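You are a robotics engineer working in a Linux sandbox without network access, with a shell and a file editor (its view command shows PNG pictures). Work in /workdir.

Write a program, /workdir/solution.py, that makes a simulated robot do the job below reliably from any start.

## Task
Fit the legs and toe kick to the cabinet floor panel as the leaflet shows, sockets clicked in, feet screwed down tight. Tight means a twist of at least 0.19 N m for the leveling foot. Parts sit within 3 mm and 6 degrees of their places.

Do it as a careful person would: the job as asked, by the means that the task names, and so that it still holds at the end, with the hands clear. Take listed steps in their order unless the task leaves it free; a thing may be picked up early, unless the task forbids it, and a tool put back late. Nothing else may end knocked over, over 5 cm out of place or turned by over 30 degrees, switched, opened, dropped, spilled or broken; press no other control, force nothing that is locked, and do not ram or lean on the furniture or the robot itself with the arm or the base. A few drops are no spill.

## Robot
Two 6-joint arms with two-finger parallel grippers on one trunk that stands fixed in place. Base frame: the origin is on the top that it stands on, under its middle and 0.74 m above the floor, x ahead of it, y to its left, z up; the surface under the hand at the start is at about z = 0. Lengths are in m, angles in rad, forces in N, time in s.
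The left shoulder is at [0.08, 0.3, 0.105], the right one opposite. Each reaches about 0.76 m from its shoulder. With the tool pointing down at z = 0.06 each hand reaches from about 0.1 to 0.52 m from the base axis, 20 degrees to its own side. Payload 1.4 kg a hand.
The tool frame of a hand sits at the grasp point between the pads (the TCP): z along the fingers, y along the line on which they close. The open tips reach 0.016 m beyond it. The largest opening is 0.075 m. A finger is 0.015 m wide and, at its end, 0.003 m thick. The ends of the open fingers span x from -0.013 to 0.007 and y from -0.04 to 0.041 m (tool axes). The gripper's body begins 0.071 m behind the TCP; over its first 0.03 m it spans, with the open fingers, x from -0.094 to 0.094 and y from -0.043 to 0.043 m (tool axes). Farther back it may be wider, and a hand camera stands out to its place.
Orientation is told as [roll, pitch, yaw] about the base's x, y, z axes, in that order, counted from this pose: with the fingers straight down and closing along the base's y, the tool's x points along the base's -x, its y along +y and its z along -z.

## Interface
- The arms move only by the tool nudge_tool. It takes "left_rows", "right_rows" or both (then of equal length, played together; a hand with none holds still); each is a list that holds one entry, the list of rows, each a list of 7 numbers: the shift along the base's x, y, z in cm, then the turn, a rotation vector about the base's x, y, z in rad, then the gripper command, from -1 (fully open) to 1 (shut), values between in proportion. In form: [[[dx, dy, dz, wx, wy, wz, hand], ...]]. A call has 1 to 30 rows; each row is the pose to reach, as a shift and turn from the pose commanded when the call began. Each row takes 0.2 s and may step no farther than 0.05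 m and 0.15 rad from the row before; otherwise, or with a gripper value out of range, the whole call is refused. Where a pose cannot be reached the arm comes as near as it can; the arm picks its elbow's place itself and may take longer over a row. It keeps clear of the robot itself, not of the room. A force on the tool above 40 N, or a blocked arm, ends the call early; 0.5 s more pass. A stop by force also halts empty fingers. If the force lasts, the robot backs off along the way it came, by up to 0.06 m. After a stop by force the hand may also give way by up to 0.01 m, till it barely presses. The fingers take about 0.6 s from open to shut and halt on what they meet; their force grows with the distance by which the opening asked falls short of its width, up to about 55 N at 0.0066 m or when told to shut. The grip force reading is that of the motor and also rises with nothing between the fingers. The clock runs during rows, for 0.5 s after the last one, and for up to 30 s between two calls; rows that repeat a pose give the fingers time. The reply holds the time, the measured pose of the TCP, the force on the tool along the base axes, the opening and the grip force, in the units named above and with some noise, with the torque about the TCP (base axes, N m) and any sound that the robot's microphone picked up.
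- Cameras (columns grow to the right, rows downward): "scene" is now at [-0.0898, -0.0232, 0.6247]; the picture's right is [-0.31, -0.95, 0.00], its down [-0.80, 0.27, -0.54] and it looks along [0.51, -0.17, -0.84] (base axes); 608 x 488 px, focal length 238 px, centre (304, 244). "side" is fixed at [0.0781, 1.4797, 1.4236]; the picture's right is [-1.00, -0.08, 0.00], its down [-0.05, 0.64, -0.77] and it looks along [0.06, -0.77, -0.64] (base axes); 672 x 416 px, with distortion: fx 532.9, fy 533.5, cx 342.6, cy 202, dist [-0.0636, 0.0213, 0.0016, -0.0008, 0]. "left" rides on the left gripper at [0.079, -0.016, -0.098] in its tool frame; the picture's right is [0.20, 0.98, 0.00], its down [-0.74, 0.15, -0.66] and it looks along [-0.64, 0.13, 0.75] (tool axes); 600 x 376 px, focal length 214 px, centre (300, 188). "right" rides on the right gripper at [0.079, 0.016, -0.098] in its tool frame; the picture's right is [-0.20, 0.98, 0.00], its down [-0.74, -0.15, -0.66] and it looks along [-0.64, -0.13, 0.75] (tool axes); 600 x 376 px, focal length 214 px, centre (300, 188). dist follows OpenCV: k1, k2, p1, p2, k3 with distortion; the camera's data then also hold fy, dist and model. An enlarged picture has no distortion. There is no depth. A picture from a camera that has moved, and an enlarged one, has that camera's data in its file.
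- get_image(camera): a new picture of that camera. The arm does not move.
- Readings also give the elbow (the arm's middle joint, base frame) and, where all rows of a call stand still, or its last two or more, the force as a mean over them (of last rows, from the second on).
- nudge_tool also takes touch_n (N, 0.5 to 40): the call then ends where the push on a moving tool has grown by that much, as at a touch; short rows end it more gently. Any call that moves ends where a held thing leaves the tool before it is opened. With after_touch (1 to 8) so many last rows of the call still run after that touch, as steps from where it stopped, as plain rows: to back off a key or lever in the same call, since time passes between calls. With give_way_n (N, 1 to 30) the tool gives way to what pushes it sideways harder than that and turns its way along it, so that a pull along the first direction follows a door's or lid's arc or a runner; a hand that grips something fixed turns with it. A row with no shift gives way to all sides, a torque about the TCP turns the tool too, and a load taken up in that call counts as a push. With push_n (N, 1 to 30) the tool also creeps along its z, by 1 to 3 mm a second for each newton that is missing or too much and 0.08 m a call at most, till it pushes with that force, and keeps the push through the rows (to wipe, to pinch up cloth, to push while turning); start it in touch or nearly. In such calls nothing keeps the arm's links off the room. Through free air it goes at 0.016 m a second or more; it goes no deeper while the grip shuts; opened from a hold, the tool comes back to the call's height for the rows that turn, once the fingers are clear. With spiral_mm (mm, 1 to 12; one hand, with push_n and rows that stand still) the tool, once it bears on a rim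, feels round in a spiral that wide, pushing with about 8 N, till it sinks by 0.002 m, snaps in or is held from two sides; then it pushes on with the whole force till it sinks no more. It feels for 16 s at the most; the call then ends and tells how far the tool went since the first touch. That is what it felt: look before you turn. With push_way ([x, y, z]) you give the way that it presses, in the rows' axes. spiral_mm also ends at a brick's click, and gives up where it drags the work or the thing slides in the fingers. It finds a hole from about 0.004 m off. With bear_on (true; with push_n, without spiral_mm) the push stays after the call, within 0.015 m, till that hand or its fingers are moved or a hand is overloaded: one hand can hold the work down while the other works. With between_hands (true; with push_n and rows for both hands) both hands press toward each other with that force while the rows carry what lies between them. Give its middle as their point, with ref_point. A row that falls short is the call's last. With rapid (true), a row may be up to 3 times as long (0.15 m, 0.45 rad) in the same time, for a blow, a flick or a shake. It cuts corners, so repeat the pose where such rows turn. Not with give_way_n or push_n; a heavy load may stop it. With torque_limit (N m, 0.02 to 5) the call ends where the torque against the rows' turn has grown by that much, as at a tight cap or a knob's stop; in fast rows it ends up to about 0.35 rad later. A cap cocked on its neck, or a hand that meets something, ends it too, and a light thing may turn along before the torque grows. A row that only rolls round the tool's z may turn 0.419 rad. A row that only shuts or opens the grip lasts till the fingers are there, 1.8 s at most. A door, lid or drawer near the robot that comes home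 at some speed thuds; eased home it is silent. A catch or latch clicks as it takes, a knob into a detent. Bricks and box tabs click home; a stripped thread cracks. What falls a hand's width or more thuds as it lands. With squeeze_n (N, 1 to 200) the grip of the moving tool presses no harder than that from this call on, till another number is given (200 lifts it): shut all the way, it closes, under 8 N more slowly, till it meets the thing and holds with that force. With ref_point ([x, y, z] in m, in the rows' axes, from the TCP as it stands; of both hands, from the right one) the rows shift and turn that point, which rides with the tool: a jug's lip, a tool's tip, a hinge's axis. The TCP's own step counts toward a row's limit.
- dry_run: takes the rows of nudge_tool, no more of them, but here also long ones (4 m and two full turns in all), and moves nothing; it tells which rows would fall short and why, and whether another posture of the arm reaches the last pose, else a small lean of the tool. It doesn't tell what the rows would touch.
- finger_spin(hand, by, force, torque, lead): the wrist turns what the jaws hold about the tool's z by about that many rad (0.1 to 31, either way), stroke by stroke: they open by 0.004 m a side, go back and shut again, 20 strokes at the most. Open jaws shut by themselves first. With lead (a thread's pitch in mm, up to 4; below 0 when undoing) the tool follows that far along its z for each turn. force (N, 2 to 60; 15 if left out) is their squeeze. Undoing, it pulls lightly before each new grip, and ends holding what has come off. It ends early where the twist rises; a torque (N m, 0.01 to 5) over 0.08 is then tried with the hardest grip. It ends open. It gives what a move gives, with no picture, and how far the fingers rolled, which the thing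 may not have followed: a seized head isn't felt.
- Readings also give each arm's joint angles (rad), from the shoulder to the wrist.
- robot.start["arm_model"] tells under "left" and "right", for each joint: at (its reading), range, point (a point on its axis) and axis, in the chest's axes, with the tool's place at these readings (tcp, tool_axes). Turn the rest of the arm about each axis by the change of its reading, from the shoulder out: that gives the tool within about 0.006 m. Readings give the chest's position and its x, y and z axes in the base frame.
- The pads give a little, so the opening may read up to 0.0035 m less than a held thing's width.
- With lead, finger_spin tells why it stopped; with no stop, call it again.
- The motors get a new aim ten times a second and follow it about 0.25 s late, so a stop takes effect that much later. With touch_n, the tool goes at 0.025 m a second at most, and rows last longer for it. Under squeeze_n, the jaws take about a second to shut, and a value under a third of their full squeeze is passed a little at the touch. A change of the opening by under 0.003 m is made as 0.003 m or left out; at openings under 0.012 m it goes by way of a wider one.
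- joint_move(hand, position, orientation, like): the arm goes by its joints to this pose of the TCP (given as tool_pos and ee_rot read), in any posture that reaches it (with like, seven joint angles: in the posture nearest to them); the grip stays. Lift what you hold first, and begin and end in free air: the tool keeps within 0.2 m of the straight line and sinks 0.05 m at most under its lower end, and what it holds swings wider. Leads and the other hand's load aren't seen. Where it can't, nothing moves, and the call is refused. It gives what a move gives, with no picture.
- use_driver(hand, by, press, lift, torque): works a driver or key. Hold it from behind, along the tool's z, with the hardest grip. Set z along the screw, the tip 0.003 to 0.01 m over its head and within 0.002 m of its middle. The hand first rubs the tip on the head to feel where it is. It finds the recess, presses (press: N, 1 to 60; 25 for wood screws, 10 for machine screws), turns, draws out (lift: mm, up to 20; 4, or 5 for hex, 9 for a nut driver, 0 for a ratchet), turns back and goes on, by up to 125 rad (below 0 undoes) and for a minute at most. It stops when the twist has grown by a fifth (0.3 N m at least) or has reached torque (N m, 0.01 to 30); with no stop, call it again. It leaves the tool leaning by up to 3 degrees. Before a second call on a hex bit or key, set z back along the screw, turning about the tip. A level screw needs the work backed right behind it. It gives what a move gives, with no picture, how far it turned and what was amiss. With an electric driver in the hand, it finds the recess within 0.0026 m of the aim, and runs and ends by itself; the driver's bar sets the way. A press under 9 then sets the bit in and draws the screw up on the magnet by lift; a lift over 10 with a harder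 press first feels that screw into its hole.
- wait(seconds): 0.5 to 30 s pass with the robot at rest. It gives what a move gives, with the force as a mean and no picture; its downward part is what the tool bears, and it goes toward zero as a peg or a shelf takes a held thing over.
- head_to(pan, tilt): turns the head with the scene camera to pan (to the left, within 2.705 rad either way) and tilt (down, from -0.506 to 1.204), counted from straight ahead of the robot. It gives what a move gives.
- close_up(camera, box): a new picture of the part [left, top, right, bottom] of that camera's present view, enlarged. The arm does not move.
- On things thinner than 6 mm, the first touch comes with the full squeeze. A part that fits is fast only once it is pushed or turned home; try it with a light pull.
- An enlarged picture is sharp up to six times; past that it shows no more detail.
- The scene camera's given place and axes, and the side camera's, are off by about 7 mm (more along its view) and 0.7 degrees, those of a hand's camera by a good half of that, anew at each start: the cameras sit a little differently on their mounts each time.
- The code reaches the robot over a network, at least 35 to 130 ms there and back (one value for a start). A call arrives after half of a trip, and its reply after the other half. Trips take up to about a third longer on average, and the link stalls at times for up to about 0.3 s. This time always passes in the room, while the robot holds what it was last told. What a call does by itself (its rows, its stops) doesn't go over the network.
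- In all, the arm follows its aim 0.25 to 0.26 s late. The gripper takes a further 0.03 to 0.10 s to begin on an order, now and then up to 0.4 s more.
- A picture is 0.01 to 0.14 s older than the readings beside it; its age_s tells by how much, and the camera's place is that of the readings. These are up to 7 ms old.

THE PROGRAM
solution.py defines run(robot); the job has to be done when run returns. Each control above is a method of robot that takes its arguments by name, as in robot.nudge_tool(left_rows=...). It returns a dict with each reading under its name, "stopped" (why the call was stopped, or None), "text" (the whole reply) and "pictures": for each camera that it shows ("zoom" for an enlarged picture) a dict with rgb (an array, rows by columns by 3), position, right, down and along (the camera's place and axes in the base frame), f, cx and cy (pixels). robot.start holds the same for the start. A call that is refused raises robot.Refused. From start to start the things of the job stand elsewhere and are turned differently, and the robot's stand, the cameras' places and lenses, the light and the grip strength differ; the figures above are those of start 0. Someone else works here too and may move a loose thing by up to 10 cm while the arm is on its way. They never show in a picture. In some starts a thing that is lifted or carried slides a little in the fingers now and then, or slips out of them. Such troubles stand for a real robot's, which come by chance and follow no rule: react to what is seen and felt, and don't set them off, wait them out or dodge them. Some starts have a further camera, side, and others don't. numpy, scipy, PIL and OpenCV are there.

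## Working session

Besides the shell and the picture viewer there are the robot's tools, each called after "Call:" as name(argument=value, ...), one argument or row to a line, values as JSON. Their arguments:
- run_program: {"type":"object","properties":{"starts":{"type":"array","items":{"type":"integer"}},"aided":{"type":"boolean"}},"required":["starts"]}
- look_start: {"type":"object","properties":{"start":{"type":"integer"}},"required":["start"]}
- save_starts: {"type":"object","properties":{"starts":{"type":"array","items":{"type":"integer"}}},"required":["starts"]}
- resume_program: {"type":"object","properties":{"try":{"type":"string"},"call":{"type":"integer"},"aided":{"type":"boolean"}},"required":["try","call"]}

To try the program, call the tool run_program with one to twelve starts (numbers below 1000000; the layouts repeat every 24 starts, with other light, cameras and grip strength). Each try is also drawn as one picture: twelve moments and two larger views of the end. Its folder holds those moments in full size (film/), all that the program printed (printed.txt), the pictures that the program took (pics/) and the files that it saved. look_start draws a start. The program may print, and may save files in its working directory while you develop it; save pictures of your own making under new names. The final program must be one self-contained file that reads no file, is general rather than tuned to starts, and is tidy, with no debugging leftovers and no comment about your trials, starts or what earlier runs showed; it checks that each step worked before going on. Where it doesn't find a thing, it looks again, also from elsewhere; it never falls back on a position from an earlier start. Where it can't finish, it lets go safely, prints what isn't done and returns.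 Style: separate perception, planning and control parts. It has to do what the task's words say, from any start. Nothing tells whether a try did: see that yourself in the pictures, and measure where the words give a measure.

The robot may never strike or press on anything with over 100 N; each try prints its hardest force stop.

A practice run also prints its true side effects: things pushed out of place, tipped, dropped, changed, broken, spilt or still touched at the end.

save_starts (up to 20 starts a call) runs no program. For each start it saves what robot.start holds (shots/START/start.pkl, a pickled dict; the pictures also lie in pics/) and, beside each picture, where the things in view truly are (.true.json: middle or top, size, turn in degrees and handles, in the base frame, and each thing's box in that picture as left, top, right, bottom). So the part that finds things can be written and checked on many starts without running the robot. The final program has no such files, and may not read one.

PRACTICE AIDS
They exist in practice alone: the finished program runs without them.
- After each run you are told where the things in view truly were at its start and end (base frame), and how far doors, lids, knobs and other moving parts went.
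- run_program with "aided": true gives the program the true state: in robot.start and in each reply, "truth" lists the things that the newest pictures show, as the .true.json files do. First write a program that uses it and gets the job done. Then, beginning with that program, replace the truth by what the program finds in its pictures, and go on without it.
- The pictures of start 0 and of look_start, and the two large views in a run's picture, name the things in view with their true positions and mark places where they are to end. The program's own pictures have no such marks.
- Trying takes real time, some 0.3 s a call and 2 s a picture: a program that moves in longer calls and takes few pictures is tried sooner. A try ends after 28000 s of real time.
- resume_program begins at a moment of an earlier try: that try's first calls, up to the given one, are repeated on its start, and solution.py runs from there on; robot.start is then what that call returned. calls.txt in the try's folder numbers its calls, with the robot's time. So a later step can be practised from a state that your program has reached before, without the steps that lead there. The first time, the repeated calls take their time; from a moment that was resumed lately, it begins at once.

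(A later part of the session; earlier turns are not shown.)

```bash
cd /workdir; cat src/55_scene.py src/50_filter.py
```

```text
# ======================================================================================
# Perception: the scene, and what one picture tells about it
# ======================================================================================

CELL = 0.04
CELLS = np.array(list(itertools.product(np.arange(-0.1, 0.66, CELL), np.arange(-0.7, 0.71, CELL), [0.0])))
FIT_FLOOR = variances([0.15 * MM] * 3, [0.12 * DEG] * 3)
LEANING = [shift(z=height) @ pose(rot(20 * DEG * axis)) for height in (0.01, 0.025, 0.04) for axis in ring(1.0, 0, 8)]


def lying(sideways, turn):
    """The spread of a pose that rests on a level surface."""
    return variances(sideways, sideways, 0.3 * MM, 0.2 * DEG, 0.2 * DEG, turn)


class Scene:
    def __init__(self, start):
        self.estimate = Filter()
        self.arms = {hand: ArmModel(hand, start, self.estimate) for hand in HANDS}
        self.things = [Thing(kind, self.estimate) for kind in KINDS for _ in range(kind.count)]
        self.panel, self.board, self.leaflet = self.things[:3]
        self.calibrated, self.empty_stands, self.hunches, self.glimpses = False, [], [], {}
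        self.footholds = [arm.chain.base for arm in self.arms.values()]
        self.viewpoints, self.refusals = ({hand: [] for hand in HANDS} for _ in range(2))
        self.random, self.whim = np.random.default_rng(0), 0.0

    def all(self, kind):
        return [thing for thing in self.things if thing.kind is kind]

    def known(self):
        return [thing for thing in self.things if thing.known]

    def missing(self):
        return [thing for thing in self.things if thing.pose.value is None]

    def blank(self, kind):
        return next((thing for thing in self.missing() if thing.kind is kind), None)

    def loose(self, kind):
        return [thing for thing in self.all(kind) if thing.known and not thing.fitted]

    def likely_cells(self):
        """What is missing most likely lies where it was last seen, where there was a hunch, or near its fellows."""
        kinds = {thing.kind for thing in self.missing()}
        leads = [(thing.last_seen, 0.11, 10) for thing in self.missing() if thing.last_seen is not None]
        leads += [(place, 0.04, 10) for kind, place, _ in self.hunches if kind in kinds and self.is_vacant(place, kind)]
        leads += [(thing.frame[:3, 3], 0.18, 4) for kind in kinds for thing in self.loose(kind)]
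        bumps = [weight * np.exp(-(length(CELLS - place) / width) ** 2) for place, width, weight in leads]
        return 1 + np.max(bumps + [np.zeros(len(CELLS))], axis=0)

    def floor(self, point, kind):
        """The height at which a part of this kind rests there."""
        if self.panel.known and PANEL.shape.distance(apply(inverse(self.panel.frame), point))[0] < 1 * MM:
            return PANEL_TOP
        return FIXTURE_FLOOR if kind in STANDS else 0.0

    def is_table(self, points):
        """Which points surely lie on the table: those between the places where something has stood."""
        sides = ConvexHull(self.footholds).equations
        return np.all(points[:, :2] @ sides[:, :2].T + sides[:, 2] < 0, axis=1)

    def bodies(self, but=()):
        """The shape and pose of everything on the table that is known."""
        stands = [(STANDS[thing.kind], thing.frame) for thing in self.known() if thing.in_stand] + self.empty_stands
        return [(thing.shape, thing.frame) for thing in self.known() if thing not in but] + stands

    def blockers(self, arm, camera, but=None):
        """What may stand in a hand camera's sight: shapes, their poses in the camera's frame, and margins."""
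        view, hands = inverse(camera), [(arm, inverse(arm.mount.value))]
        if self.board.held and self.board.parent is not arm:
            hands.append((self.board.parent, view @ self.board.parent.frame))
        fingers = [(FINGERS[side], tool @ shift(y=side * owner.opening / 2), 1.5 * MM)
                   for owner, tool in hands for side in FINGERS]
        margins = {PANEL.shape: -0.5 * MM, STANDS[POST]: -6 * MM, STANDS[BOARD]: -4 * MM}
        bodies = [(shape, view @ frame, margins.get(shape, 1 * MM)) for shape, frame in self.bodies([but])]
        return [(PALM, tool, 2 * MM) for _, tool in hands] + fingers + bodies

    def cells_in_sight(self, arm, camera, picture):
        """For each cell of the table, how much of a part on it would show, if it is near and steeply seen."""
        near = (length(CELLS - camera[:3, 3]) < 0.5) & (length(CELLS[:, :2] - camera[:2, 3]) < 1.7 * camera[2, 3])
        points = (CELLS[near, None] + np.vstack([ring(0.025, 0.02, 4), 0.04 * Z])).reshape(-1, 3)
        share = np.zeros(len(CELLS))
        shown = EdgeFit(picture, None, self.blockers(arm, camera)).unblocked(apply(inverse(camera), points))
        share[near] = shown.reshape(-1, 5).mean(axis=1)
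        return share

    def is_free(self, point, room, kind):
        """Whether there is this much room round a point, but for the stands that this kind of part may be in."""
        bodies = [(shape, frame) for shape, frame in self.bodies() if shape is not STANDS.get(kind)]
        return all(shape.distance(apply(inverse(frame), point))[0] > room for shape, frame in bodies)

    def is_vacant(self, place, kind):
        """Whether a small part can stand there, as far as is known."""
        return self.is_free(place + 0.028 * Z, 0.011, kind)


class View:
    """One picture from a hand's camera."""

    def __init__(self, scene, hand, data):
        self.scene, self.arm = scene, scene.arms[hand]
        self.picture = Picture.of(data, self.arm.colour_gains)
        self.arm.read(self.arm.chain.backward(camera_pose(data) @ inverse(self.arm.read_mount)))

    @property
    def camera(self):
        return self.arm.frame @ self.arm.mount.value

    def fit(self, shape, thing=None, picture=None):
        return EdgeFit(picture or self.picture, shape, self.scene.blockers(self.arm, self.camera, thing))

    def predict(self, thing):
        return self.arm.camera().inverse() @ thing.belief()

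    def prior(self, thing):
        belief = self.predict(thing)
        return belief.frame, self.scene.estimate.spread_of(belief)

    def accept(self, thing, match):
        """Takes a match into the filter; a distant or poor one counts for less."""
        thing.misses, thing.sightings = 0, thing.sightings + 1
        doubt = 20 if thing.kind is LEAFLET else 1 if match.quality > 0.5 else 4
        doubt *= max(1, length(match.frame[:3, 3]) / 0.22)
        self.scene.estimate.correct(lambda: self.predict(thing), match, doubt ** 2 * FIT_FLOOR)

    def calibrate_mount(self):
        """The fingers show in every picture, and so tell how the camera sits on the hand."""
        eye = self.arm.read_mount[:3, 3]

        def predict():
            return self.arm.mount.belief().inverse() @ Belief(shift(*eye))

        fit = EdgeFit(self.picture, finger_edges(self.arm.opening, eye))
        match = fit.best(predict().frame, self.scene.estimate.spread_of(predict()))
        note("mount", self.arm.hand, match and match.quality)  #DEV
        if match and match.quality > 0.45:
            self.scene.estimate.correct(predict, match, variances([0.5 * MM] * 3, [0.2 * DEG] * 3))

    def balance_colours(self):
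        """The fingers are grey, and so tell the camera's colour cast."""
        colours = self.picture.colours_at(apply(inverse(self.arm.mount.value), finger_patches(self.arm.opening))) + 1
        gains = FINGER_TINT / np.median(colours / colours[:, 1:2], axis=0)
        self.arm.colour_gains *= gains / gains.mean()

    def track(self, thing, leeway=1.0):
        """Refits a known thing, which may have moved by so many times its leeway.

        Returns whether it was seen, or None if the picture can't tell.
        """
        frame, spread = self.prior(thing)
        fit, small = self.fit(thing.shape, thing), thing.shape.radius < 0.1
        size = self.picture.focal * thing.shape.radius / length(apply(frame, thing.shape.middle)[0])
        shown = len(fit.edges(frame, most=10 ** 4))
        share = shown / max(1, len(thing.shape.edges_from(inverse(frame)[:3, 3])))
        if size < 15 or shown < 25 or share < (0.4 if small else 0.1):
            return None
        match = fit.best(frame, spread)
        seen = bool(match and match.quality > (0.36 if small else 0.5) and match.surprise < 30)
        if leeway and (not seen or match.quality < 0.6):
            slope, extra = self.predict(thing).slope[:, thing.pose.span], leeway ** 2 * thing.leeway()
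            other = fit.best(frame, spread + slope @ extra @ slope.T)
            to_beat = max(0.48 if small else 0.58, match.quality + 0.09 if seen else 0)
            if other and other.count > (80 if thing.kind is PANEL else 45) and other.quality > to_beat:
                note("   MOVED", thing.kind.name, match and round(match.quality, 2), 1e3 * difference(self.camera @ other.frame, thing.frame))  #DEV
                thing.loosen(extra)
                if thing.kind is PANEL:  # either it has moved, or the arm is not where it was reckoned to be
                    self.arm.doubt((length(other.frame[:3, 3] - frame[:3, 3]) / 0.014) ** 2)
                match, seen = other, True
        note_fit("track", self, thing, match, seen)  #DEV
        if seen:
            self.accept(thing, match)
        elif share > (0.7 if small else 0.3) and size > 22:
            thing.misses += 1
        return seen

    def track_all(self, subject=None):
        """Refits the panel, the small parts and the subject, from near to far.  Other fitted parts stay put."""
        eye = self.camera[:3, 3]
        things = [thing for thing in self.scene.known() if thing is subject or thing.kind not in (LEAFLET, BOARD)]
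        things.sort(key=lambda thing: (thing.kind is not PANEL, length(thing.frame[:3, 3] - eye)))
        return {thing: self.track(thing, leeway=float(thing is subject or not thing.fitted)) for thing in things}

    def find_spin(self, thing):
        """Finds how a part is turned about its own axis, once its place is known."""
        frame, fit = self.predict(thing).frame, self.fit(thing.kind.shape, thing)
        turn = fit.slot_spin(frame) if thing.kind is CLIP else fit.best_spin(frame, thing.kind.period)
        note("spin", thing.kind.name, turn and round(turn / DEG), getattr(fit, "scores", ""))  #DEV
        if turn is not None and (abs(turn) > 7 * DEG or not thing.spin_known):
            thing.pose.value, thing.spin_known = thing.pose.value @ spin(turn), True
            axis = np.r_[0, 0, 0, thing.pose.value[:3, 2]]
            thing.loosen(np.outer(axis, axis) * (5 * DEG) ** 2)
            self.track(thing)

    def find_end(self, board):
        """Its long edges fit wherever the board is along them, so this goes by its end.  Returns whether that shows."""
        fit = self.fit(board.shape, board)
        slide = fit.best_slide(self.predict(board).frame)
        note("   end", slide and round(slide / MM, 2), getattr(fit, "scores", ""))  #DEV
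        if slide is not None and abs(slide) > 1.5 * MM:
            board.pose.value = board.pose.value @ shift(y=slide)
            board.loosen_lengthwise(2 * MM)
            self.track(board)
        return slide is not None

    def try_pose(self, thing, frame, spread, parent=None):
        thing.put(parent, frame, spread)
        match = self.fit(thing.shape, thing).best(*self.prior(thing))
        thing.put(None, None, 0 * spread)
        return match

    def adopt(self, thing, frame, spread, match, parent=None):
        thing.put(parent, frame, spread)
        thing.in_stand = thing.kind in STANDS and abs(frame[2, 3] - FIXTURE_FLOOR) < 2 * MM
        self.accept(thing, match)
        self.scene.footholds.append(thing.frame[:2, 3])
        note_fit("FOUND", self, thing, match, True)  #DEV
        if thing.kind is CLIP:
            self.find_spin(thing)

    def find_panel(self):
        panel, blue, spread = self.scene.panel, self.picture.blue_only(), lying(0.02, 6 * DEG)
        tries = []
        for frame in scan_label(blue, self.camera):
            panel.put(None, frame, spread)
            guess, prior = self.prior(panel)
            rough = self.fit(PANEL.probe, panel, blue).best(guess, prior)
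            if rough and rough.quality > 0.3:
                narrowed = np.linalg.inv(np.linalg.inv(prior) + 0.05 * rough.information)
                match = self.fit(PANEL.shape, panel).best(rough.frame, narrowed)
                tries += [(match, frame)] if match else []
                note_fit("try", self, panel, match, None)  #DEV
            panel.put(None, None, 0 * spread)
        match, frame = max(tries, key=lambda item: item[0].quality, default=(None, None))
        if match and match.quality > 0.55 and match.count > 150:
            self.adopt(panel, frame, spread, match)

    def is_paper(self, match):
        """Whether a mostly colourless sheet shows where the leaflet was matched."""
        across, up = np.meshgrid(np.linspace(-0.19, 0.19, 14), np.linspace(0.06, 0.9, 10))
        points = apply(match.frame, np.outer(across, Y) + np.outer(up, SHEET_RISE))
        points = points[self.fit(LEAFLET.shape).unblocked(points)]
        if len(points) < 20:
            return False
        colours = self.picture.colours_at(points)
        return np.mean(np.ptp(colours, axis=1) < 0.3 * (colours.max(axis=1) + 10)) > 0.65

    def bears_out(self, kind, match, within):
        """Notes a match as a hunch, and returns whether a picture from elsewhere gave the same one."""
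        place, eye = (self.camera @ match.frame)[:3, 3], self.camera[:3, 3]
        self.scene.hunches.append((kind, place, eye))
        return any(kind is sort and length(place - there) < within and length(eye - seen_from) > 0.05
                   for sort, there, seen_from in self.scene.hunches)

    def find_long(self, thing, rails, least_count, least_quality):
        """Looks for a big thing along the picture's straight lines.

        Unless one of its ends shows, that is only a glimpse.  Other edges may mimic it, so it is mostly seen twice.
        """
        def inside(point):
            return 0 < point[0] < 0.7 and abs(point[1]) < 0.7 and self.scene.is_free(point, 0.01, thing.kind)

        def plausible(frame):
            faces_robot = thing.kind is BOARD or frame[:2, 0] @ frame[:2, 3] > 0.6 * length(frame[:2, 3])
            spine = thing.shape.middle * (1, 0, 0.2) + np.outer(np.linspace(-0.17, 0.17, 7), Y)
            return faces_robot and all(self.scene.is_free(point, 0.005, thing.kind) for point in apply(frame, spine))

        def convinces(match):
            good = match and match.count >= least_count and match.quality > least_quality
            return good and length(match.frame[:3, 3]) < 0.5 and (thing.kind is BOARD or self.is_paper(match))

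        fit, tries = self.fit(thing.shape), []
        for frame in itertools.islice(filter(plausible, scan_lines(fit, self.camera, rails, inside)[:40]), 6):
            spread = variances(0.015, 0.015, 0.5 * MM, 0.3 * DEG, 0.3 * DEG, 2.5 * DEG)
< truncated lines 276-281 >
...edges(match.frame)
                if len(ends) >= 12 and self.picture.agreement(match.frame[None], ends, 1.0).mean() > 0.55:
                    tries.append((match, frame, spread))
        match, frame, spread = max(tries, key=lambda item: item[0].quality, default=(None, None, None))
        clear = match and thing.kind is BOARD and match.quality > 0.75 and length(match.frame[:3, 3]) < 0.45
        if match and self.bears_out(thing.kind, match, 0.025) or clear:
            self.adopt(thing, frame, spread, match)

    def colour_fits(self, kind, frame):
        """Clips are orange, feet are grey, and sockets and posts are black."""
        radius, height = {SOCKET: (0.018, SOCKET_HEIGHT), CLIP: (0.0225, 0.022), POST: (0.012, POST_SHOULDER),
                          FOOT: (0.015, FOOT_HEIGHT)}[kind]
        red, green, blue = colour = np.median(self.picture.colours_at(apply(frame, ring(radius, height, 16))), axis=0)
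        around = np.median(self.picture.colours_at(apply(frame, ring(0.05, 0, 24))), axis=0)
        orange, darkness = (red - green) / (red + green + 10), colour.mean() / (around.mean() + 1)
        self.colour = np.round([orange, darkness, (red - blue) / (red + blue + 10)], 2)  #DEV
        if kind is CLIP:
            return orange > 0.17
        return orange < 0.17 and (darkness > 0.55 if kind is FOOT else darkness < 1.5)

    def standing_guesses(self, kind, cells):
        centres = [cell + self.scene.floor(cell, kind) * Z for cell in cells]
        frames = scan_patches(self.fit(kind.probe), self.camera, [pose()], centres, CELL)
        frames = [shift(*frame[:2, 3], self.scene.floor(frame[:3, 3] * (1, 1, 0), kind)) for frame in frames]
        frames = [frame for frame in frames if self.scene.is_vacant(frame[:3, 3], kind)]
        return [(frame, lying(6 * MM, 0.5 * DEG)) for frame in apart(frames, 0.012)[:8]]

    def leaning_guesses(self, thing, cells):
        """A part that was dropped may lean on something near where it fell."""
        if thing.dropped_at is None:
            return []
        fellows = [other.frame[:2, 3] for other in self.scene.known() if other.kind is thing.kind]
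        near = cells[length(cells[:, :2] - thing.dropped_at) < 0.13]
        frames = scan_patches(self.fit(thing.kind.probe), self.camera, LEANING, near, CELL)
        frames = [frame for frame in frames if all(length(frame[:2, 3] - place) > 0.045 for place in fellows)
                  and self.colour_fits(thing.kind, inverse(self.camera) @ frame)]
        return [(frame, variances([7 * MM] * 3, 9 * DEG, 9 * DEG, 0.5 * DEG)) for frame in frames[:6]]

    def find_small(self, cells):
        tries = []
        for blank in filter(None, map(self.scene.blank, (SOCKET, CLIP, POST, FOOT))):
            for frame, spread in self.standing_guesses(blank.kind, cells) + self.leaning_guesses(blank, cells):
                match = self.try_pose(blank, frame, spread)
                if match and match.count > 44 and match.quality > 0.43 and self.colour_fits(blank.kind, match.frame):
                    tries.append((match.quality - 0.06 * (lean(frame) > 0), match, frame, spread, blank.kind))
                note_fit("try", self, blank, match, (getattr(self, "colour", None), round(lean(frame) / DEG)), frame)  #DEV
        for merit, match, frame, spread, kind in sorted(tries, key=lambda item: -item[0]):
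            blank = self.scene.blank(kind)
            if blank is None or not self.scene.is_vacant((self.camera @ match.frame)[:3, 3], kind):
                continue
            clear = merit > 0.53 and match.count > 50 and length(match.frame[:3, 3]) < 0.43
            if self.bears_out(kind, match, 8 * MM) or clear:
                self.adopt(blank, frame, spread, match)

    def find_in_seat(self, kind, place):
        """A part that was dropped may have fallen into this place on the panel."""
        thing, panel = self.scene.blank(kind), self.scene.panel
        if thing is None or thing.last_seen is None or not panel.known:
            return
        lengthwise = (10 if kind is BOARD else 1.5) * MM
        spread = variances(1.5 * MM, lengthwise, 4 * MM, 1.5 * DEG, 3 * DEG, 0.5 * DEG)
        match = self.try_pose(thing, place, spread, panel)
        note_fit("seat", self, thing, match, None)  #DEV
        if match and match.count > 50 and match.quality > 0.58 and length(match.frame[:3, 3]) < 0.43:
            if kind is BOARD or self.colour_fits(kind, match.frame):
                self.adopt(thing, place, spread, match, panel)

    def find_missing(self):
        """Looks for all that is not known yet, and returns which cells were searched."""
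        scene = self.scene
        if not scene.panel.known:
            self.find_panel()
        in_sight = scene.cells_in_sight(self.arm, self.camera, self.picture)
        if not scene.calibrated:
            return in_sight > 0.9
        if not scene.board.known:
            tilts = [0.0] if scene.board.last_seen is None else [0.0, BOARD_PLAY, -BOARD_PLAY]
            self.find_long(scene.board, [board_rail(tilt) for tilt in tilts], 130, 0.62)
        if scene.panel.known and not scene.leaflet.known:
            self.find_long(scene.leaflet, [(pose(), 0.002)], 70, 0.68)
        self.find_small(CELLS[in_sight > 0.3])
        return scene.cells_in_sight(self.arm, self.camera, self.picture) > 0.9


def board_rail(tilt):
    """The board in its stands, tipped so far and with an upper edge over the y axis; and that edge's height."""
    rest = pose(rot(tilt * Y), (FIXTURE_FLOOR + abs(np.sin(tilt)) * BOARD_THICKNESS / 2) * Z)
    edge = apply(rest, BOARD_HEIGHT * Z - BOARD_THICKNESS / 2 * X)[0]
    return shift(-edge[0]) @ rest, edge[2]


def apart(frames, distance):
    kept = []
    for frame in frames:
        if all(length(frame[:3, 3] - other[:3, 3]) > distance for other in kept):
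            kept.append(frame)
    return kept


# ======================================================================================
# Perception: one Kalman filter for the poses of all things and the errors of both arms
# ======================================================================================

STATE_SIZE = 2 * 29 + 6 * sum(kind.count for kind in KINDS)


def lever(arm):
    """How a step of a frame shows at a point that lies this far from its origin."""
    return np.block([[np.eye(3), np.cross(arm, np.eye(3))], [np.zeros((3, 3)), np.eye(3)]])


def turned(rotation):
    return np.kron(np.eye(2), rotation)


class Belief:
    """A pose, and how it changes with the filter's state."""

    def __init__(self, frame, slope=None):
        self.frame, self.slope = frame, np.zeros((6, STATE_SIZE)) if slope is None else slope

    def __matmul__(self, other):
        frame = self.frame @ other.frame
        slope = lever(frame[:3, 3] - self.frame[:3, 3]) @ self.slope + turned(self.frame[:3, :3]) @ other.slope
        return Belief(frame, slope)

    def inverse(self):
        back = inverse(self.frame)
        return Belief(back, -turned(back[:3, :3]) @ lever(-self.frame[:3, 3]) @ self.slope)


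class Unknown:
    """A pose or a vector in the filter's state."""

    def __init__(self, span):
        self.span, self.value = span, None

    def belief(self):
        return Belief(self.value, np.eye(6, STATE_SIZE, self.span.start))

    def move(self, step):
        if self.value is not None:
            self.value = nudged(self.value, step) if self.value.ndim == 2 else self.value + step


class Filter:
    def __init__(self):
        self.spread, self.unknowns = np.zeros((STATE_SIZE, STATE_SIZE)), []

    def unknown(self, value=None, spread=np.zeros((6, 6))):
        first = self.unknowns[-1].span.stop if self.unknowns else 0
        self.unknowns.append(Unknown(slice(first, first + len(spread))))
        self.reset(self.unknowns[-1], value, spread)
        return self.unknowns[-1]

    def reset(self, unknown, value, spread):
        unknown.value = value
        self.loosen(unknown, spread, keep=0.0)

    def loosen(self, unknown, spread, keep=1.0):
        self.spread[unknown.span] *= keep
        self.spread[:, unknown.span] *= keep
        self.spread[unknown.span, unknown.span] += spread

    def save(self):
        return [unknown.value for unknown in self.unknowns], self.spread.copy()

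    def restore(self, saved):
        self.spread = saved[1].copy()
        for unknown, value in zip(self.unknowns, saved[0]):
            unknown.value = value

    def spread_of(self, belief):
        return belief.slope @ self.spread @ belief.slope.T

    def correct(self, predict, match, floor):
        """Takes in a match of the pose that predict() gives; no picture tells it better than the floor."""
        soften = np.linalg.inv(np.eye(6) + match.information @ floor)
        information, pull, moved = soften @ match.information, soften @ match.pull, np.zeros(STATE_SIZE)
        for _ in range(2):
            belief = predict()
            cross = self.spread @ belief.slope.T
            gain = cross @ np.linalg.inv(np.eye(6) + information @ belief.slope @ cross)
            step = gain @ (pull - information @ (difference(belief.frame, match.frame) - belief.slope @ moved))
            for unknown in self.unknowns:
                unknown.move((step - moved)[unknown.span])
            moved = step
        self.spread -= gain @ information @ cross.T
        self.spread = (self.spread + self.spread.T) / 2


def camera_pose(data):
    return pose(nearest_rotation(np.transpose([data["right"], data["down"], data["along"]])), data["position"])


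class ArmModel:
    """Where an arm's tool and camera truly are, given the joint angles that it reads."""

    BASE = variances([7 * MM] * 3, [1.0 * DEG] * 3)
    BENDS = variances([0.8 * DEG] * 3, [2.5 * DEG] * 3, np.array([0.06, 0.08, 0.35, 0.35, 0.35]) * DEG)
    JITTER = variances([0.5 * MM] * 3, [0.12 * DEG] * 3)
    known = True

    def __init__(self, hand, start, estimate):
        self.hand, self.estimate = hand, estimate
        self.chain = Chain(start["arm_model"][hand], start["chest position"])
        self.angles, self.opening = self.chain.start, start[hand + "_width"]
        self.stand, self.colour_gains = shift(*self.chain.base), np.ones(3)
        self.read_mount = inverse(self.chain.forward(self.angles)) @ camera_pose(start["pictures"][hand])
        axes, mount_spread = turned(self.read_mount[:3, :3]), variances(3 * MM, 3 * MM, 5.5 * MM, [0.3 * DEG] * 3)
        self.base = estimate.unknown(self.stand, self.BASE)
        self.bends = estimate.unknown(np.zeros(11), self.BENDS)
        self.jitter = estimate.unknown(pose(), self.JITTER)
        self.mount = estimate.unknown(self.read_mount, axes @ mount_spread @ axes.T)

    def read(self, angles):
        """Takes a new reading.  The error that the model leaves out fades and renews as the arm moves."""
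        keep = np.exp(-length(angles - self.angles) / 0.5)
        self.angles, self.jitter.value = angles, nudged(pose(), keep * difference(self.jitter.value, pose()))
        self.estimate.loosen(self.jitter, (1 - keep ** 2) * self.JITTER, keep)

    def doubt(self, share):
        """Gives up this share of what was learnt about the arm, and trusts its present posture far less."""
        for unknown, spread in ((self.base, self.BASE), (self.bends, self.BENDS), (self.jitter, 200 * self.JITTER)):
            self.estimate.loosen(unknown, min(1, share) ** 2 * spread)

    def bend(self, angles):
        return self.bends.value[:6] + np.r_[0, self.bends.value[6:]] * self.chain.weight_torques(angles)

    def frames(self, angles):
        """The true tool poses and joint places for postures as they are read."""
        tools, _, joints = self.chain.frames(angles + self.bend(angles))
        placed = self.base.value @ inverse(self.stand)
        return placed @ tools @ self.jitter.value, apply(placed, joints)

    def postures(self, tools):
        """The joint angles that are read when the tool is truly at these poses."""
        bent = self.chain.backward(self.stand @ inverse(self.base.value) @ tools @ inverse(self.jitter.value))
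        return bent - self.bend(bent - self.bends.value[:6])

    @property
    def frame(self):
        return self.frames(self.angles)[0]

    def belief(self):
        tool, axes, joints = self.chain.frames(self.angles + self.bend(self.angles))
        per_joint = np.c_[np.cross(axes, tool[:3, 3] - joints), axes].T
        arm = Belief(tool)
        arm.slope[:, self.bends.span] = np.c_[per_joint, (per_joint * self.chain.weight_torques(self.angles))[:, 1:]]
        return self.base.belief() @ Belief(inverse(self.stand)) @ arm @ self.jitter.belief()

    def camera(self):
        return self.belief() @ self.mount.belief()


class Thing:
    """One part.  Its pose is kept relative to what carries it: the room, the panel or a hand."""

    def __init__(self, kind, estimate):
        self.kind, self.estimate, self.pose = kind, estimate, estimate.unknown()
        self.last_seen, self.dropped_at, self.sightings = None, None, 0
        self.forget()

    def put(self, parent, frame, spread):
        """Sets the pose in the parent's frame; the spread is given in that frame's axes."""
        self.parent, self.misses, self.in_stand = parent, 0, False
        self.estimate.reset(self.pose, frame, spread)

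    def forget(self):
        if self.known and (self.sightings > 2 or self.kind is BOARD):
            self.last_seen = self.frame[:3, 3] * (1, 1, 0)
        self.put(None, None, np.zeros((6, 6)))
        self.sightings = 0
        self.fitted, self.spin_known = False, self.kind not in (SOCKET, CLIP, POST)

    def loosen(self, spread):
        self.estimate.loosen(self.pose, spread)

    def loosen_lengthwise(self, distance):
        along = np.r_[self.pose.value[:3, 1], 0, 0, 0]
        self.loosen(np.outer(along, along) * distance ** 2)

    def leeway(self):
        """The spread by which it may have been pushed about, or have slid in the fingers."""
        if self.held:
            pivot = lever(self.pose.value[:3, 3] - PAD)
            return pivot @ variances(4 * MM, 0.4 * MM, 4 * MM, 1.2 * DEG, 7 * DEG, 4 * DEG) @ pivot.T
        rocking = (2 * MM, 1.5 * DEG, 1.5 * DEG) if self.fitted else (0.2 * MM, 0.1 * DEG, 0.1 * DEG)
        return variances(4 * MM, 4 * MM, rocking, (1.5 if self.shape.radius > 0.1 else 6) * DEG)

    @property
    def held(self):
        return isinstance(self.parent, ArmModel)

    @property
    def known(self):
        return self.pose.value is not None and (self.parent is None or self.parent.known)

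    @property
    def shape(self):
        return self.kind.shape if self.spin_known else self.kind.probe

    @property
    def frame(self):
        return self.pose.value if self.parent is None else self.parent.frame @ self.pose.value

    def belief(self):
        return self.pose.belief() if self.parent is None else self.parent.belief() @ self.pose.belief()
```

```bash
cd /workdir; cat src/75_joints.py src/70_control.py; cat dev/hooks.py dev/mkr.sh
```

```text
# ======================================================================================
# Control: making the joints
# ======================================================================================

JOLT = variances(0.3 * MM, 0.3 * MM, 0, 0, 0, 0.1 * DEG)


class Joint:
    """Puts the part that an arm holds over a seat into it."""

    BEATS = np.arange(24)
    SWELL = np.r_[np.linspace(0.2, 1, 20), 0.8, 0.4, 0, 0]
    CIRCLING = np.c_[np.cos(1.05 * BEATS), np.sin(1.05 * BEATS), 0 * BEATS]
    STIR = 2.6 * SWELL[:, None] * CIRCLING
    WAG = 2.5 * DEG * np.outer(SWELL * np.sin(0.65 * BEATS), Z)
    ROCK = 2.5 * DEG * SWELL[::-1, None] * CIRCLING

    def __init__(self, arm, seat, turn, look=lambda: None):
        self.arm, self.part, self.seat, self.turn, self.look = arm, arm.load, seat, turn, look

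    @property
    def home(self):
        return self.arm.scene.panel.frame @ self.seat.on_panel @ self.turn

    @property
    def height(self):
        return self.part.frame[2, 3] - self.home[2, 3]

    @property
    def offset(self):
        return (self.part.frame[:3, 3] - self.home[:3, 3]) * (1, 1, 0)

    @property
    def sunk(self):
        note("   at", 1e3 * difference(self.part.frame, raised(self.home, self.seat.depth)))  #DEV
        return self.seat.depth - self.height

    def tool(self, height, offset=np.zeros(3), turn=np.zeros(3)):
        """The tool's poses with the part so high over its place, and shifted and turned."""
        steps = np.broadcast_arrays(offset + np.multiply.outer(height, Z), turn)
        return nudged(self.home, np.concatenate(steps, axis=-1)) @ inverse(self.part.pose.value)

    def rehearse(self):
        """Makes the downward stroke just short of the rim till the arm hits its mark, and looks from there."""
        for _ in range(3):
            miss = self.arm.descend(self.tool(self.seat.depth + 6 * MM))
            if length(miss[:2]) < 1.1 * MM and abs(miss[2]) < 1.5 * MM:
                break
        self.look()

    def stir(self, offset, force, width=1.0):
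        self.arm.send(self.arm.pushing(self.tool(self.height - 1 * MM, offset, self.WAG), force, width * self.STIR))
        self.arm.scene.panel.loosen(4 * JOLT)

    def enter(self, attempt):
        """Sets the part on the opening and, unless it sinks in at once, stirs it about there under a light push.

        Each attempt aims a little elsewhere and stirs wider.
        """
        arm, aside = self.arm, attempt * 0.35 * MM * spin(2.4 * attempt)[:3, 0]
        arm.descend(self.tool(self.seat.depth - self.seat.lead_in, aside), self.seat.lead_in + 0.02, free=False)
        arm.scene.panel.loosen(JOLT)
        if self.sunk < 4.8 * MM:
            heights = self.height - np.array([0, 1, 2, 2]) * MM
            arm.send(arm.pushing(self.tool(heights, self.offset), np.array([3, 5, 5, 5])))
        if self.sunk < 3.8 * MM:
            self.stir(aside, 5.0, 1 + 0.25 * attempt)
        return self.sunk > 2.4 * MM

    def line_up(self):
        """The clips leave the board free along its length: it is eased up and down till it is right there too."""
        for _ in range(4):
            self.look()
            note("   lined up", 1e3 * difference(self.part.frame, self.home), true_board())  #DEV
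            if abs(self.offset @ self.home[:3, 1]) < 0.8 * MM or self.height > 6 * MM:
                return
            self.arm.descend(self.tool(3 * MM), 0.010)
            self.arm.lower(self.tool(0.0))

    def press(self, force):
        arm = self.arm
        arm.heard = ""
        with contextlib.suppress(Stopped):
            arm.lower(self.tool(0.0))
            arm.send(arm.pushing(self.tool(np.zeros(8)), force * np.array([2, 4, 6, 7, 8, 8, 8, 8]) / 8))
            note("   true", true_near(self.part.kind, self.home[:3, 3]))  #DEV
            if "snap" in arm.heard:  # it may have clicked in askew, so it is rocked flat
                arm.send(arm.pushing(self.tool(0.0, turn=self.ROCK), 0.8 * force))
            note("   true", true_near(self.part.kind, self.home[:3, 3]))  #DEV
            arm.send(arm.pushing(self.tool(np.zeros(3)), force * np.array([3, 2, 1]) / 4))
        arm.send(arm.postures(self.tool(np.zeros(2), self.offset)))
        note("   pushed", force, 1e3 * difference(self.part.frame, self.home), arm.heard)  #DEV

    def push_home(self):
        """Pushes the part ever harder, as long as it is in its opening.  Returns whether it went home."""
        for force in self.part.kind.forces:
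            self.press(force)
            if "snap" in self.arm.heard if self.seat.clicks else self.height < 3.5 * MM:
                return True
            self.look()
            if length(self.offset * self.seat.guided) > 3 * MM or self.sunk < 2 * MM:
                break
            if self.height < 1.3 * MM and lean(self.part.frame) < 3 * DEG:
                return True
            self.stir(np.zeros(3), 6.0)
        return False

    def make(self):
        for attempt in range(5):
            self.rehearse()
            if self.enter(attempt) and self.push_home():
                return self.line_up() if self.part.kind is BOARD else None
            self.arm.rise(self.sunk + 0.012)
            if self.arm.adrift:
                self.arm.anchor()
            self.look()
        raise DeadEnd(f"the {self.part.kind.name} doesn't go in")


class Thread:
    """Screws a foot down its stud stroke by stroke, in short steps near the end, till the wrist feels it tight."""

    TIGHT = 0.28
    GAP = 0.072

    def __init__(self, arm, foot, strokes):
        self.arm, self.foot, self.grip, self.sweep = arm, foot, strokes.grip, strokes.sweep
        self.running, self.strained = [0.12], 0.0

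    @property
    def height(self):
        return self.foot.pose.value[2, 3] - (FLANGE_TOP + POST_SHOULDER)

    def tools(self, angles):
        """The tool's poses so far into a stroke."""
        upright = pose(self.arm.scene.panel.frame[:3, :3], self.foot.frame[:3, 3])
        return upright @ spin(-angles) @ self.grip

    def turn(self, start, end):
        """Turns the gripped foot on, and returns by how much the twist exceeds that of a running thread."""
        angles = np.linspace(start, end, 1 + int(np.ceil((end - start) / 0.13)))[1:]
        self.arm.send(self.arm.pushing(raised(self.tools(angles), -angles * THREAD_PITCH / (2 * np.pi)), 2.0))
        excess = self.arm.twist - np.median(self.running)
        if excess < 0.1:
            self.running.append(self.arm.twist)
        self.strained = self.strained + end - start if excess > 0.7 * self.TIGHT else 0.0
        note("   turned", round(end, 2), "h %.1f" % (1e3 * self.height), self.arm.twist, round(excess, 2), self.arm.heard)  #DEV
        return excess

    def stroke(self):
        """Returns the angle that the foot was turned by, and whether it is tight."""
        far = self.height - self.sweep * THREAD_PITCH / (2 * np.pi) > 1.5 * MM
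        angle, step = 0.0, self.sweep if far else 0.2
        while angle < self.sweep - 1e-6:
            start, angle = angle, min(self.sweep, angle + step)
            needed = self.TIGHT if self.strained else 1.3 * self.TIGHT  # one reading alone may be noise
            excess = self.turn(start, angle)
            if excess > needed or self.strained > 0.5:
                return angle, True
            step = float(np.clip(self.TIGHT + 0.03 - excess, 0.06, 0.2))
        return angle, False

    def tighten(self):
        arm = self.arm
        for _ in range(int(45 / self.sweep)):
            arm.set_grip(1.0)
            if not arm.holds(FOOT):
                raise Setback("the fingers missed the foot")
            angle, tight = self.stroke()
            arm.send(arm.postures(self.tools(np.array([angle] * 2))), grip_command(self.GAP))
            self.foot.pose.value = raised(self.foot.pose.value, -angle * THREAD_PITCH / (2 * np.pi))
            self.foot.loosen(variances(0.2 * MM, 0.2 * MM, 0.7 * MM, 0, 0, 0))
            arm.scene.panel.loosen(JOLT)
            arm.send(arm.spaced(arm.postures(self.tools(np.linspace(angle, 0, 9))), 0.035))
            arm.look().track_all()
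            note("   foot", tight, 1e3 * self.height)  #DEV
            if tight and self.height < 3 * MM:
                return
            if tight:
                raise Setback("the foot jams before it is down")
        raise Setback("the foot doesn't get tight")


# ======================================================================================
# Control: one arm
# ======================================================================================

USUAL_TRAIL = np.r_[3 * MM * Z, 0, 0, 0]
TRAIL_STEP = np.repeat([8 * MM, 1.5 * DEG], 3)


class Arm:
    """Moves one arm.  Its joints are springs with friction: they trail their aims, and push as far as these lead."""

    STIFFNESS = np.array([80, 80, 80, 10, 10, 10])
    SHAKE = np.outer([1, 0, -0.8, 0, 0.6, 0, -0.4, 0], [0.010, 0, 0, 0, 0.018, 0.016])

    def __init__(self, robot, scene, hand):
        self.robot, self.scene, self.hand, self.model = robot, scene, hand, scene.arms[hand]
        self.chain, self.aim = self.model.chain, self.model.angles
        self.grip, self.load, self.heard, self.adrift = -1.0, None, "", False
        self.trail, self.twist = USUAL_TRAIL, 0.0

    def take(self, reply):
        rotation = Rotation.from_euler("xyz", reply[self.hand + "_ee_rot"]).as_matrix() @ TOOL_DOWN
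        self.model.read(self.chain.backward(pose(rotation, reply[self.hand + "_tool_pos"])))
        self.model.opening, self.twist = reply[self.hand + "_width"], reply[self.hand + "_ft_torque"][2]
        self.heard += " ".join(line for line in reply["text"].splitlines() if line.startswith("heard"))
        self.reply = reply  #DEV

    def rows(self, aims):
        steps = difference(self.chain.forward(aims), self.chain.forward(self.aim)) * np.repeat([100, 1], 3)
        return {self.hand + "_rows": [np.c_[steps, np.full(len(steps), self.grip)].tolist()]}

    def can_reach(self, tool, rise, force):
        """Asks the robot, where the hand gets near its body, whether it will come down to this pose and push there."""
        postures = self.model.postures(raised(tool, np.array([0, -0.02, rise])))
        postures = np.vstack([postures, self.pushing(tool, 1.1 * force)]) if force else postures
        space = Space(self.scene, self.hand, MAX_OPENING, alone=True)
        for posture in postures[space.own_gap(*arm_spheres(self.model, postures, space.on_tool)) < 0.025]:
            if "no clear posture" in self.robot.dry_run(**self.rows(np.linspace(self.aim, posture, 9)[1:]))["text"]:
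                self.scene.refusals[self.hand].append(postures[0])
                note("REFUSED", self.hand, tool[:3, 3], postures[0])  #DEV
                return False
        return True

    def send(self, aims, grip=None):
        """Plays a row for each aim, and more where the step to it is too long."""
        aims, self.grip = self.spaced(aims, 0.045, at_least=1), self.grip if grip is None else grip
        for batch in np.array_split(aims, 1 + (len(aims) - 1) // 30):
            reply = self.robot.nudge_tool(**self.rows(batch))
            self.take(reply)
            note_move(self, None)  #DEV
            short = re.search(r"out of reach.*?\(row (\d+): (.*?);", reply["text"])
            if reply["stopped"]:
                self.aim, self.adrift = self.model.angles, True
                raise Stopped(reply["stopped"])
            if short:
                self.aim, self.adrift = np.vstack([self.aim, batch])[int(short[1]) - 1:][:2].mean(axis=0), True
                self.scene.refusals[self.hand].append(self.model.angles)
                raise Stopped(short[2])
            self.aim = batch[-1]

    def anchor(self):
        """Rows count from the pose last commanded.  After a stop that is unknown, so this commands one outright."""
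        angles, tool = self.model.angles, self.chain.forward(self.model.angles)
        orientation = Rotation.from_matrix(tool[:3, :3] @ TOOL_DOWN).as_euler("xyz")
        with contextlib.suppress(self.robot.Refused):
            self.take(self.robot.joint_move(hand=self.hand, position=tool[:3, 3].tolist(),
                                            orientation=orientation.tolist(), like=np.insert(angles, 2, 0.0).tolist()))
            self.aim, self.adrift = angles, False
            note_move(self, "ANCHOR")  #DEV

    def spaced(self, aims, pace, at_least=0):
        """Aims along straight moves of the joints through these, with the tool going at most so far in a row."""
        fine = np.vstack([self.aim] + [np.linspace(a, b, 9)[1:] for a, b in zip([self.aim, *aims], aims)])
        tools = self.chain.forward(fine)
        steps = difference(tools[1:], tools[:-1])
        rows = np.maximum(length(steps[:, :3]) / pace, length(steps[:, 3:]) / 0.135).reshape(-1, 8) + 1e-9
        if at_least:
            rows *= np.ceil(rows.sum(axis=1, keepdims=True)) / rows.sum(axis=1, keepdims=True)
        rows = np.r_[0, np.cumsum(rows)]
        marks = np.linspace(0, rows[-1], 1 + max(1, int(np.ceil(rows[-1] - 1e-6))))[1:]
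        return np.transpose([np.interp(marks, rows, joint) for joint in fine.T])

    def postures(self, tools):
        postures = self.model.postures(tools)
        if not np.isfinite(postures).all() or self.chain.slack(postures).min() < -0.1:
            raise Setback("out of reach")
        return postures

    def travel(self, goal, extra=(), opening=None):
        """Goes round the obstacles to a posture."""
        space = Space(self.scene, self.hand, max(self.model.opening, opening or 0), self.load, extra=extra, slide=SLIDE)
        for via in space.path(goal, self.scene.random):
            self.send(self.spaced([via], 0.035), None if opening is None else grip_command(opening))
        if self.adrift:
            self.anchor()

    def move(self, tool, pace=0.015):
        """Moves the tool straight to a pose."""
        start = self.model.frame
        step = difference(tool, start)
        shares = np.linspace(0, 1, 2 + int(length(step[:3]) / 0.015 + length(step[3:]) / 0.2))[1:]
        self.send(self.spaced(self.postures(nudged(start, np.outer(shares, step))), pace))

    def rise(self, height):
        self.move(raised(self.model.frame, height))

    def get_clear(self):
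        """Rises, as far as the arm can, till the hand and its load are off everything."""
        heights = np.arange(0, 0.081, 0.008)
        postures = self.model.postures(raised(self.model.frame, heights))
        gaps = Space(self.scene, self.hand, self.model.opening, self.load, alone=True).clearances(postures).min(axis=1)
        reachable = np.minimum.accumulate(self.chain.slack(postures)) > 0
        best = np.argmax(np.minimum(gaps, 0.012) * reachable + reachable + (gaps < 0.012) * 0.01 * heights)
        if best:
            self.rise(heights[best] + 2 * MM)

    def descend(self, tool, height=0.02, free=True):
        """Comes straight down on a pose from so high above it, and returns by how much it missed.

        A fading shake at the top frees the joints that hardly turn on the way down.  If the way is free, how far
        the tool trails is learnt for the next time.
        """
        aimed = nudged(tool, -self.trail)
        way = self.postures(raised(aimed, np.linspace(height, 0, 2 + int(height / 0.008))))
        below = (aimed[2, 3] + height - self.model.frame[2, 3]) > 0.008
        lift = [self.postures(raised(self.model.frame, 0.008))] if below else []
        self.send(np.vstack([*lift, way[0], way[0] + self.SHAKE, way[1:]]))
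        miss = difference(self.model.frame, tool)
        learnt = free * np.clip(np.repeat([0.7, 0.5], 3) * miss, -TRAIL_STEP, TRAIL_STEP)
        self.trail = np.clip(self.trail + learnt, -2 * TRAIL_STEP, 2 * TRAIL_STEP)
        return miss

    def lower(self, tool):
        """Carries a downward stroke on to a pose."""
        heights = np.linspace(self.model.frame[2, 3] - tool[2, 3], 0, 5)[1:]
        self.send(self.postures(raised(nudged(tool, -self.trail), heights)))

    def pushing(self, tools, force, sideways=np.zeros(3)):
        """Aims at which the tool, held at these poses, pushes down with this force and so much sideways."""
        postures = self.postures(tools)
        tool, axes, joints = self.chain.frames(postures)
        levers = np.cross(axes, apply(tool, [self.load.pose.value[:3, 3] if self.load else PAD]) - joints)
        push = sideways - np.multiply.outer(force, Z)
        return postures + (levers @ push[..., None])[..., 0] / self.STIFFNESS

    def holds(self, kind):
        return -5 * MM < self.model.opening - kind.width < 2.5 * MM

    def set_grip(self, command):
        self.send(np.array([self.aim] * 2), command)

    def look(self, zoom_on=None):
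        """A picture from this hand's camera; enlarged, if points in the room are given to zoom on."""
        if zoom_on is None:
            return View(self.scene, self.hand, self.robot.get_image(camera=self.hand)["pictures"][self.hand])
        whole = self.robot.start["pictures"][self.hand]
        size = np.array(whole["rgb"].shape[1::-1])
        points = apply(inverse(self.model.frame @ self.model.mount.value), zoom_on)
        pixels = points[:, :2] / points[:, 2:] * whole["f"] + (whole["cx"], whole["cy"])
        half = size / 2 * np.clip(((np.ptp(pixels, axis=0) + 20) / size).max(), 0.3, 1.0)
        middle = np.clip((pixels.min(axis=0) + pixels.max(axis=0)) / 2, half, size - half)
        box = np.r_[middle - half, middle + half].astype(int).tolist()
        return View(self.scene, self.hand, self.robot.close_up(camera=self.hand, box=box)["pictures"]["zoom"])


def grip_command(opening):
    return float(np.clip(1 - 2 * opening / MAX_OPENING, -1, 1))

# ---------------- dev hooks ----------------
import pickle, time
class DEVS: out=None; truth=[]; n=0; draw=None; t0=time.time(); log=None
class Logged:
    def __init__(s,robot):
        s.r=robot; s.start=robot.start; s.Refused=robot.Refused; DEVS.t0=time.time()
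        DEVS.log=open('log.pkl','wb'); DEVS.out=open('out.txt','w'); s.dump('start',{},robot.start,0)
        np.set_printoptions(precision=2,suppress=True,linewidth=190)
    def dump(s,name,kw,r,dt):
        d=dict(r); d['pictures']={c:{k:(v if k!='rgb' else cv2.imencode('.jpg',v,[1,97,cv2.IMWRITE_JPEG_SAMPLING_FACTOR,cv2.IMWRITE_JPEG_SAMPLING_FACTOR_444])[1]) for k,v in p.items()} for c,p in (r.get('pictures') or {}).items()}
        if r.get('truth'): DEVS.truth=r['truth']
        pickle.dump((DEVS.n,name,kw,d,dt),DEVS.log); DEVS.log.flush()
    def __getattr__(s,name):
        if name.startswith('__') or name=='r': raise AttributeError(name)
        def f(**kw):
            t=time.time(); DEVS.n+=1; r=getattr(s.r,name)(**kw); s.dump(name,kw,r,time.time()-t); return r
        return f
def note(*a): print("[%d %.0fs]"%(DEVS.n,time.time()-DEVS.t0),*a,file=DEVS.out,flush=True)
NAMES={'floor panel':('base floor','cabinet floor panel')}
def truth_of(kind,frame):
    c=apply(frame,kind.shape.middle)[0]
    ts=[t for t in DEVS.truth if t['name'] in NAMES.get(kind.name,(kind.name,))]
    if not ts: return ''
    t=min(ts,key=lambda t:length(np.array(t['centre'])-c))
    return 'err %s yaw %.1f tilt %s/%.1f'%(np.round(1e3*(c-t['centre']),1),wrapped(heading(frame)/DEG-90-t['yaw'],min(180,kind.period/DEG)),t.get('tilt'),lean(frame)/DEG)
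def note_fit(tag,view,thing,m,extra,frame=None):
    if m is None: return note('   ',tag,thing.kind.name,None)
    W=view.camera@m.frame
    if tag!='try' or m.quality>0.35: note('   ',tag,thing.kind.name,'q %.2f n %d s %.1f'%(m.quality,m.count,m.surprise),'d %.2f'%length(m.frame[:3,3]),np.round(1e3*W[:3,3]).astype(int),extra,truth_of(thing.kind,W))
    if DEVS.draw: DEVS.draw(tag,view,thing,m,extra)
def note_scene(scene):
    note('missing',[t.kind.name for t in scene.missing()])
def note_move(arm,opt):
    r=arm.reply; h=arm.hand
    note('  move',h,'t %.1f'%r['t'],'tool',np.round(1e3*arm.model.frame[:3,3],1),'lead',np.round(1e3*(arm.aim-arm.model.angles)).astype(int),'F',r[h+'_contact_force'],'T',r[h+'_ft_torque'],'w',r[h+'_width'],opt or '',('STOP '+r['stopped'][11:75]) if r['stopped'] else '',*[l for l in r['text'].split('\n') if not l.startswith(('left','right','chest','head','t:','stopped','truth'))])
POST_STAND,BOARD_STAND=STANDS[POST],STANDS[BOARD]
def _names():
    g=globals(); d={id(v):k for k,v in g.items() if isinstance(v,(type,Kind,Shape)) and getattr(v,'__module__',None)==Kind.__module__}
    return d
def checkpoint(job,**more):
    names=_names()
    class P(pickle.Pickler):
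        def persistent_id(s,o):
            if isinstance(o,Logged): return 'ROBOT'
            if isinstance(o,Picture): return 'PICTURE'
            return names.get(id(o))
    with open('ck_%d.pkl'%DEVS.n,'wb') as f: P(f).dump((job,more,DEVS.n,job.arms['left'].robot.start['pictures']['left']['f']))
    note('checkpoint',DEVS.n,list(more))
def restore(robot,run,n):
    start=pickle.load(open('/workdir/runs/%s/log.pkl'%run,'rb'))[3]
    for p in start['pictures'].values(): p['rgb']=cv2.imdecode(p['rgb'],1)
    class R:
        def __getattr__(s,k): return start if k=='start' else getattr(robot,k)
    lg=Logged(R())
    class U(pickle.Unpickler):
        def persistent_load(s,k): return lg if k=='ROBOT' else Picture.of(start['pictures']['right']) if k=='PICTURE' else globals()[k]
    job,more,DEVS.n,_=U(open('/workdir/runs/%s/ck_%d.pkl'%(run,n),'rb')).load()
    return job,more
def wrench(arm):
    h=arm.hand; W=np.r_[arm.reply[h+'_contact_force'],arm.reply[h+'_ft_torque']]
    tool,axes,joints=arm.chain.frames(arm.model.angles); J=np.c_[np.cross(axes,tool[:3,3]-joints),axes]
    return J@W
def true_near(kind,p):
    ts=[t for t in DEVS.truth if t['name'] in NAMES.get(kind.name,(kind.name,))]
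    return min(ts,key=lambda t:length(np.array(t['centre'])-p)) if ts else None
def refresh(job):
    old=job.seats; job.seats=leaflet_seats()
    for t in job.scene.things: t.dropped_at=getattr(t,'dropped_at',None)
    if not hasattr(job.scene,'footholds'): job.scene.footholds=[a.chain.base for a in job.scene.arms.values()]+[h[1][:2] for h in job.scene.hunches if h[0] in (PANEL,BOARD,LEAFLET)]+[t.frame[:2,3] for t in job.scene.known()]
    for a,b in zip(old,job.seats): b.part,b.done,b.unchecked_by=a.part,a.done,getattr(a,'unchecked_by',None)
def go_on(robot,run,n):
    job,more=restore(robot,run,n); refresh(job)
    for seat in job.seats:
        if not seat.done:
            if not job.persist(lambda: job.complete(seat)): break
    job.persist(job.withdraw,4); print([s.kind.name for s in job.seats if not s.done])
def true_board():
    for t in DEVS.truth:
        if t['name'] in NAMES['floor panel']: DEVS.panel=np.array(t['centre'])
    b=[t for t in DEVS.truth if t['name']==BOARD.name]
    return 'TRUE %s %s'%(np.round(1e3*(np.array(b[0]['centre'])-getattr(DEVS,'panel',0))-(98.8,0,54),1),b[0].get('tilt')) if b else ''
#!/bin/bash
# mkr.sh RUN CALL NSEATS
cat > /workdir/dev/r.py <<F

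def run(robot):
    job,more=restore(robot,'$1',$2); refresh(job)
    for a in job.scene.arms.values(): a.colour_gains=getattr(a,'colour_gains',np.ones(3))
    for seat in job.seats[:${3:-99}]:
        if not seat.done and not job.persist(lambda: job.complete(seat)): break
    if ${3:-99}>20: job.persist(job.withdraw,4)
    print([s.kind.name for s in job.seats[:${3:-99}] if not s.done])
F
cd /workdir; ./build.sh dev/r.py
```

```bash
cd /workdir; grep -n -E "SHIFT|FITTED|lined up|end |SETBACK|gripped|pick miss|aside|MOVED" runs/063_start149/out.txt | cut -c1-230
```

```text
2:[546 0s] SHIFT
9:[550 6s]    end -6.25 [0.9  0.26]
16:[553 10s]    end 0.75 [0.92 0.26]
27:[559 18s] pick miss [ 0.22  0.81  1.59  1.37 -6.77  1.34] [-0.18  0.62  6.01 -0.59 -7.7   1.35]
29:[560 21s] gripped 0.0118 0.012
30:[560 21s]    lined up [-0.53  3.84 -1.66 -0.52 55.43  3.46] TRUE [ 1.2  4.  -1. ] 4
33:[562 33s]    lined up [-1.01 -0.05 -0.66  0.1   5.21  2.44] TRUE [-0.8 -1.  -1. ] 1
43:[568 40s]    end -0.75 [0.9  0.24]
49:[572 45s]    end 0.25 [0.8  0.39]
50:[572 45s] FITTED toe kick board [ 0.1  -1.56 -2.49 -0.53 64.93  0.14] TRUE [ 1.2 -1.  -1. ] 4
51:[572 45s] SETBACK the toe kick board doesn't sit in its place 
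53:[572 45s] SHIFT
62:[576 51s]    end 0.0 [0.89 0.13]
72:[580 55s]    end -1.0 [0.99 0.55]
83:[586 64s] pick miss [-0.08  0.05  1.51  2.45 -9.07 -0.26] [-0.52  1.05  5.18  0.37 -6.71  0.99]
85:[587 67s] gripped 0.0118 0.012
86:[587 67s]    lined up [-0.79 -0.97 -2.33 -1.2  59.63  0.98] TRUE [ 1.2 -1.  -1. ] 4
89:[589 79s]    lined up [-1.06 -0.46 -1.46 -1.33  7.25  4.09] TRUE [-0.8 -2.  -1. ] 1
100:[595 86s]    end -0.75 [0.9 0.2]
106:[599 91s]    end -0.5 [0.8 0.5]
107:[599 92s] FITTED toe kick board [-0.06 -2.17 -1.96 -0.7  58.28  0.91] TRUE [ 1.2 -2.  -1. ] 4
108:[599 92s] SETBACK the toe kick board doesn't sit in its place 
110:[599 92s] SHIFT
118:[603 97s]    end 0.0 [0.91 0.23]
125:[607 101s]    end 0.5 [0.86 0.49]
137:[615 113s] pick miss [-0.54  0.18  2.39  0.44 -6.41  2.85] [-0.44  0.77  6.65  0.16 -5.77  1.68]
139:[616 115s] pick miss [ 0.25 -0.4  -0.59 -1.45 -4.43 -1.74] [-0.27  0.49  6.23 -0.56 -7.98  0.81]
141:[617 118s] gripped 0.0118 0.012
142:[617 118s]    lined up [-0.49 -1.27 -1.86 -0.54 56.89  1.92] TRUE [ 1.2 -2.  -1. ] 4
145:[619 130s]    lined up [-0.89 -0.19 -1.27  0.63  1.62  5.67] TRUE [-0.8 -1.  -1. ] 0
155:[625 137s]    end 0.0 [0.93 0.29]
164:[629 142s]    end 0.0 [0.85 0.38]
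165:[629 143s] FITTED toe kick board [-0.49 -1.09 -1.17 -0.87 54.02  0.34] TRUE [ 1.2 -1.  -1. ] 4
```

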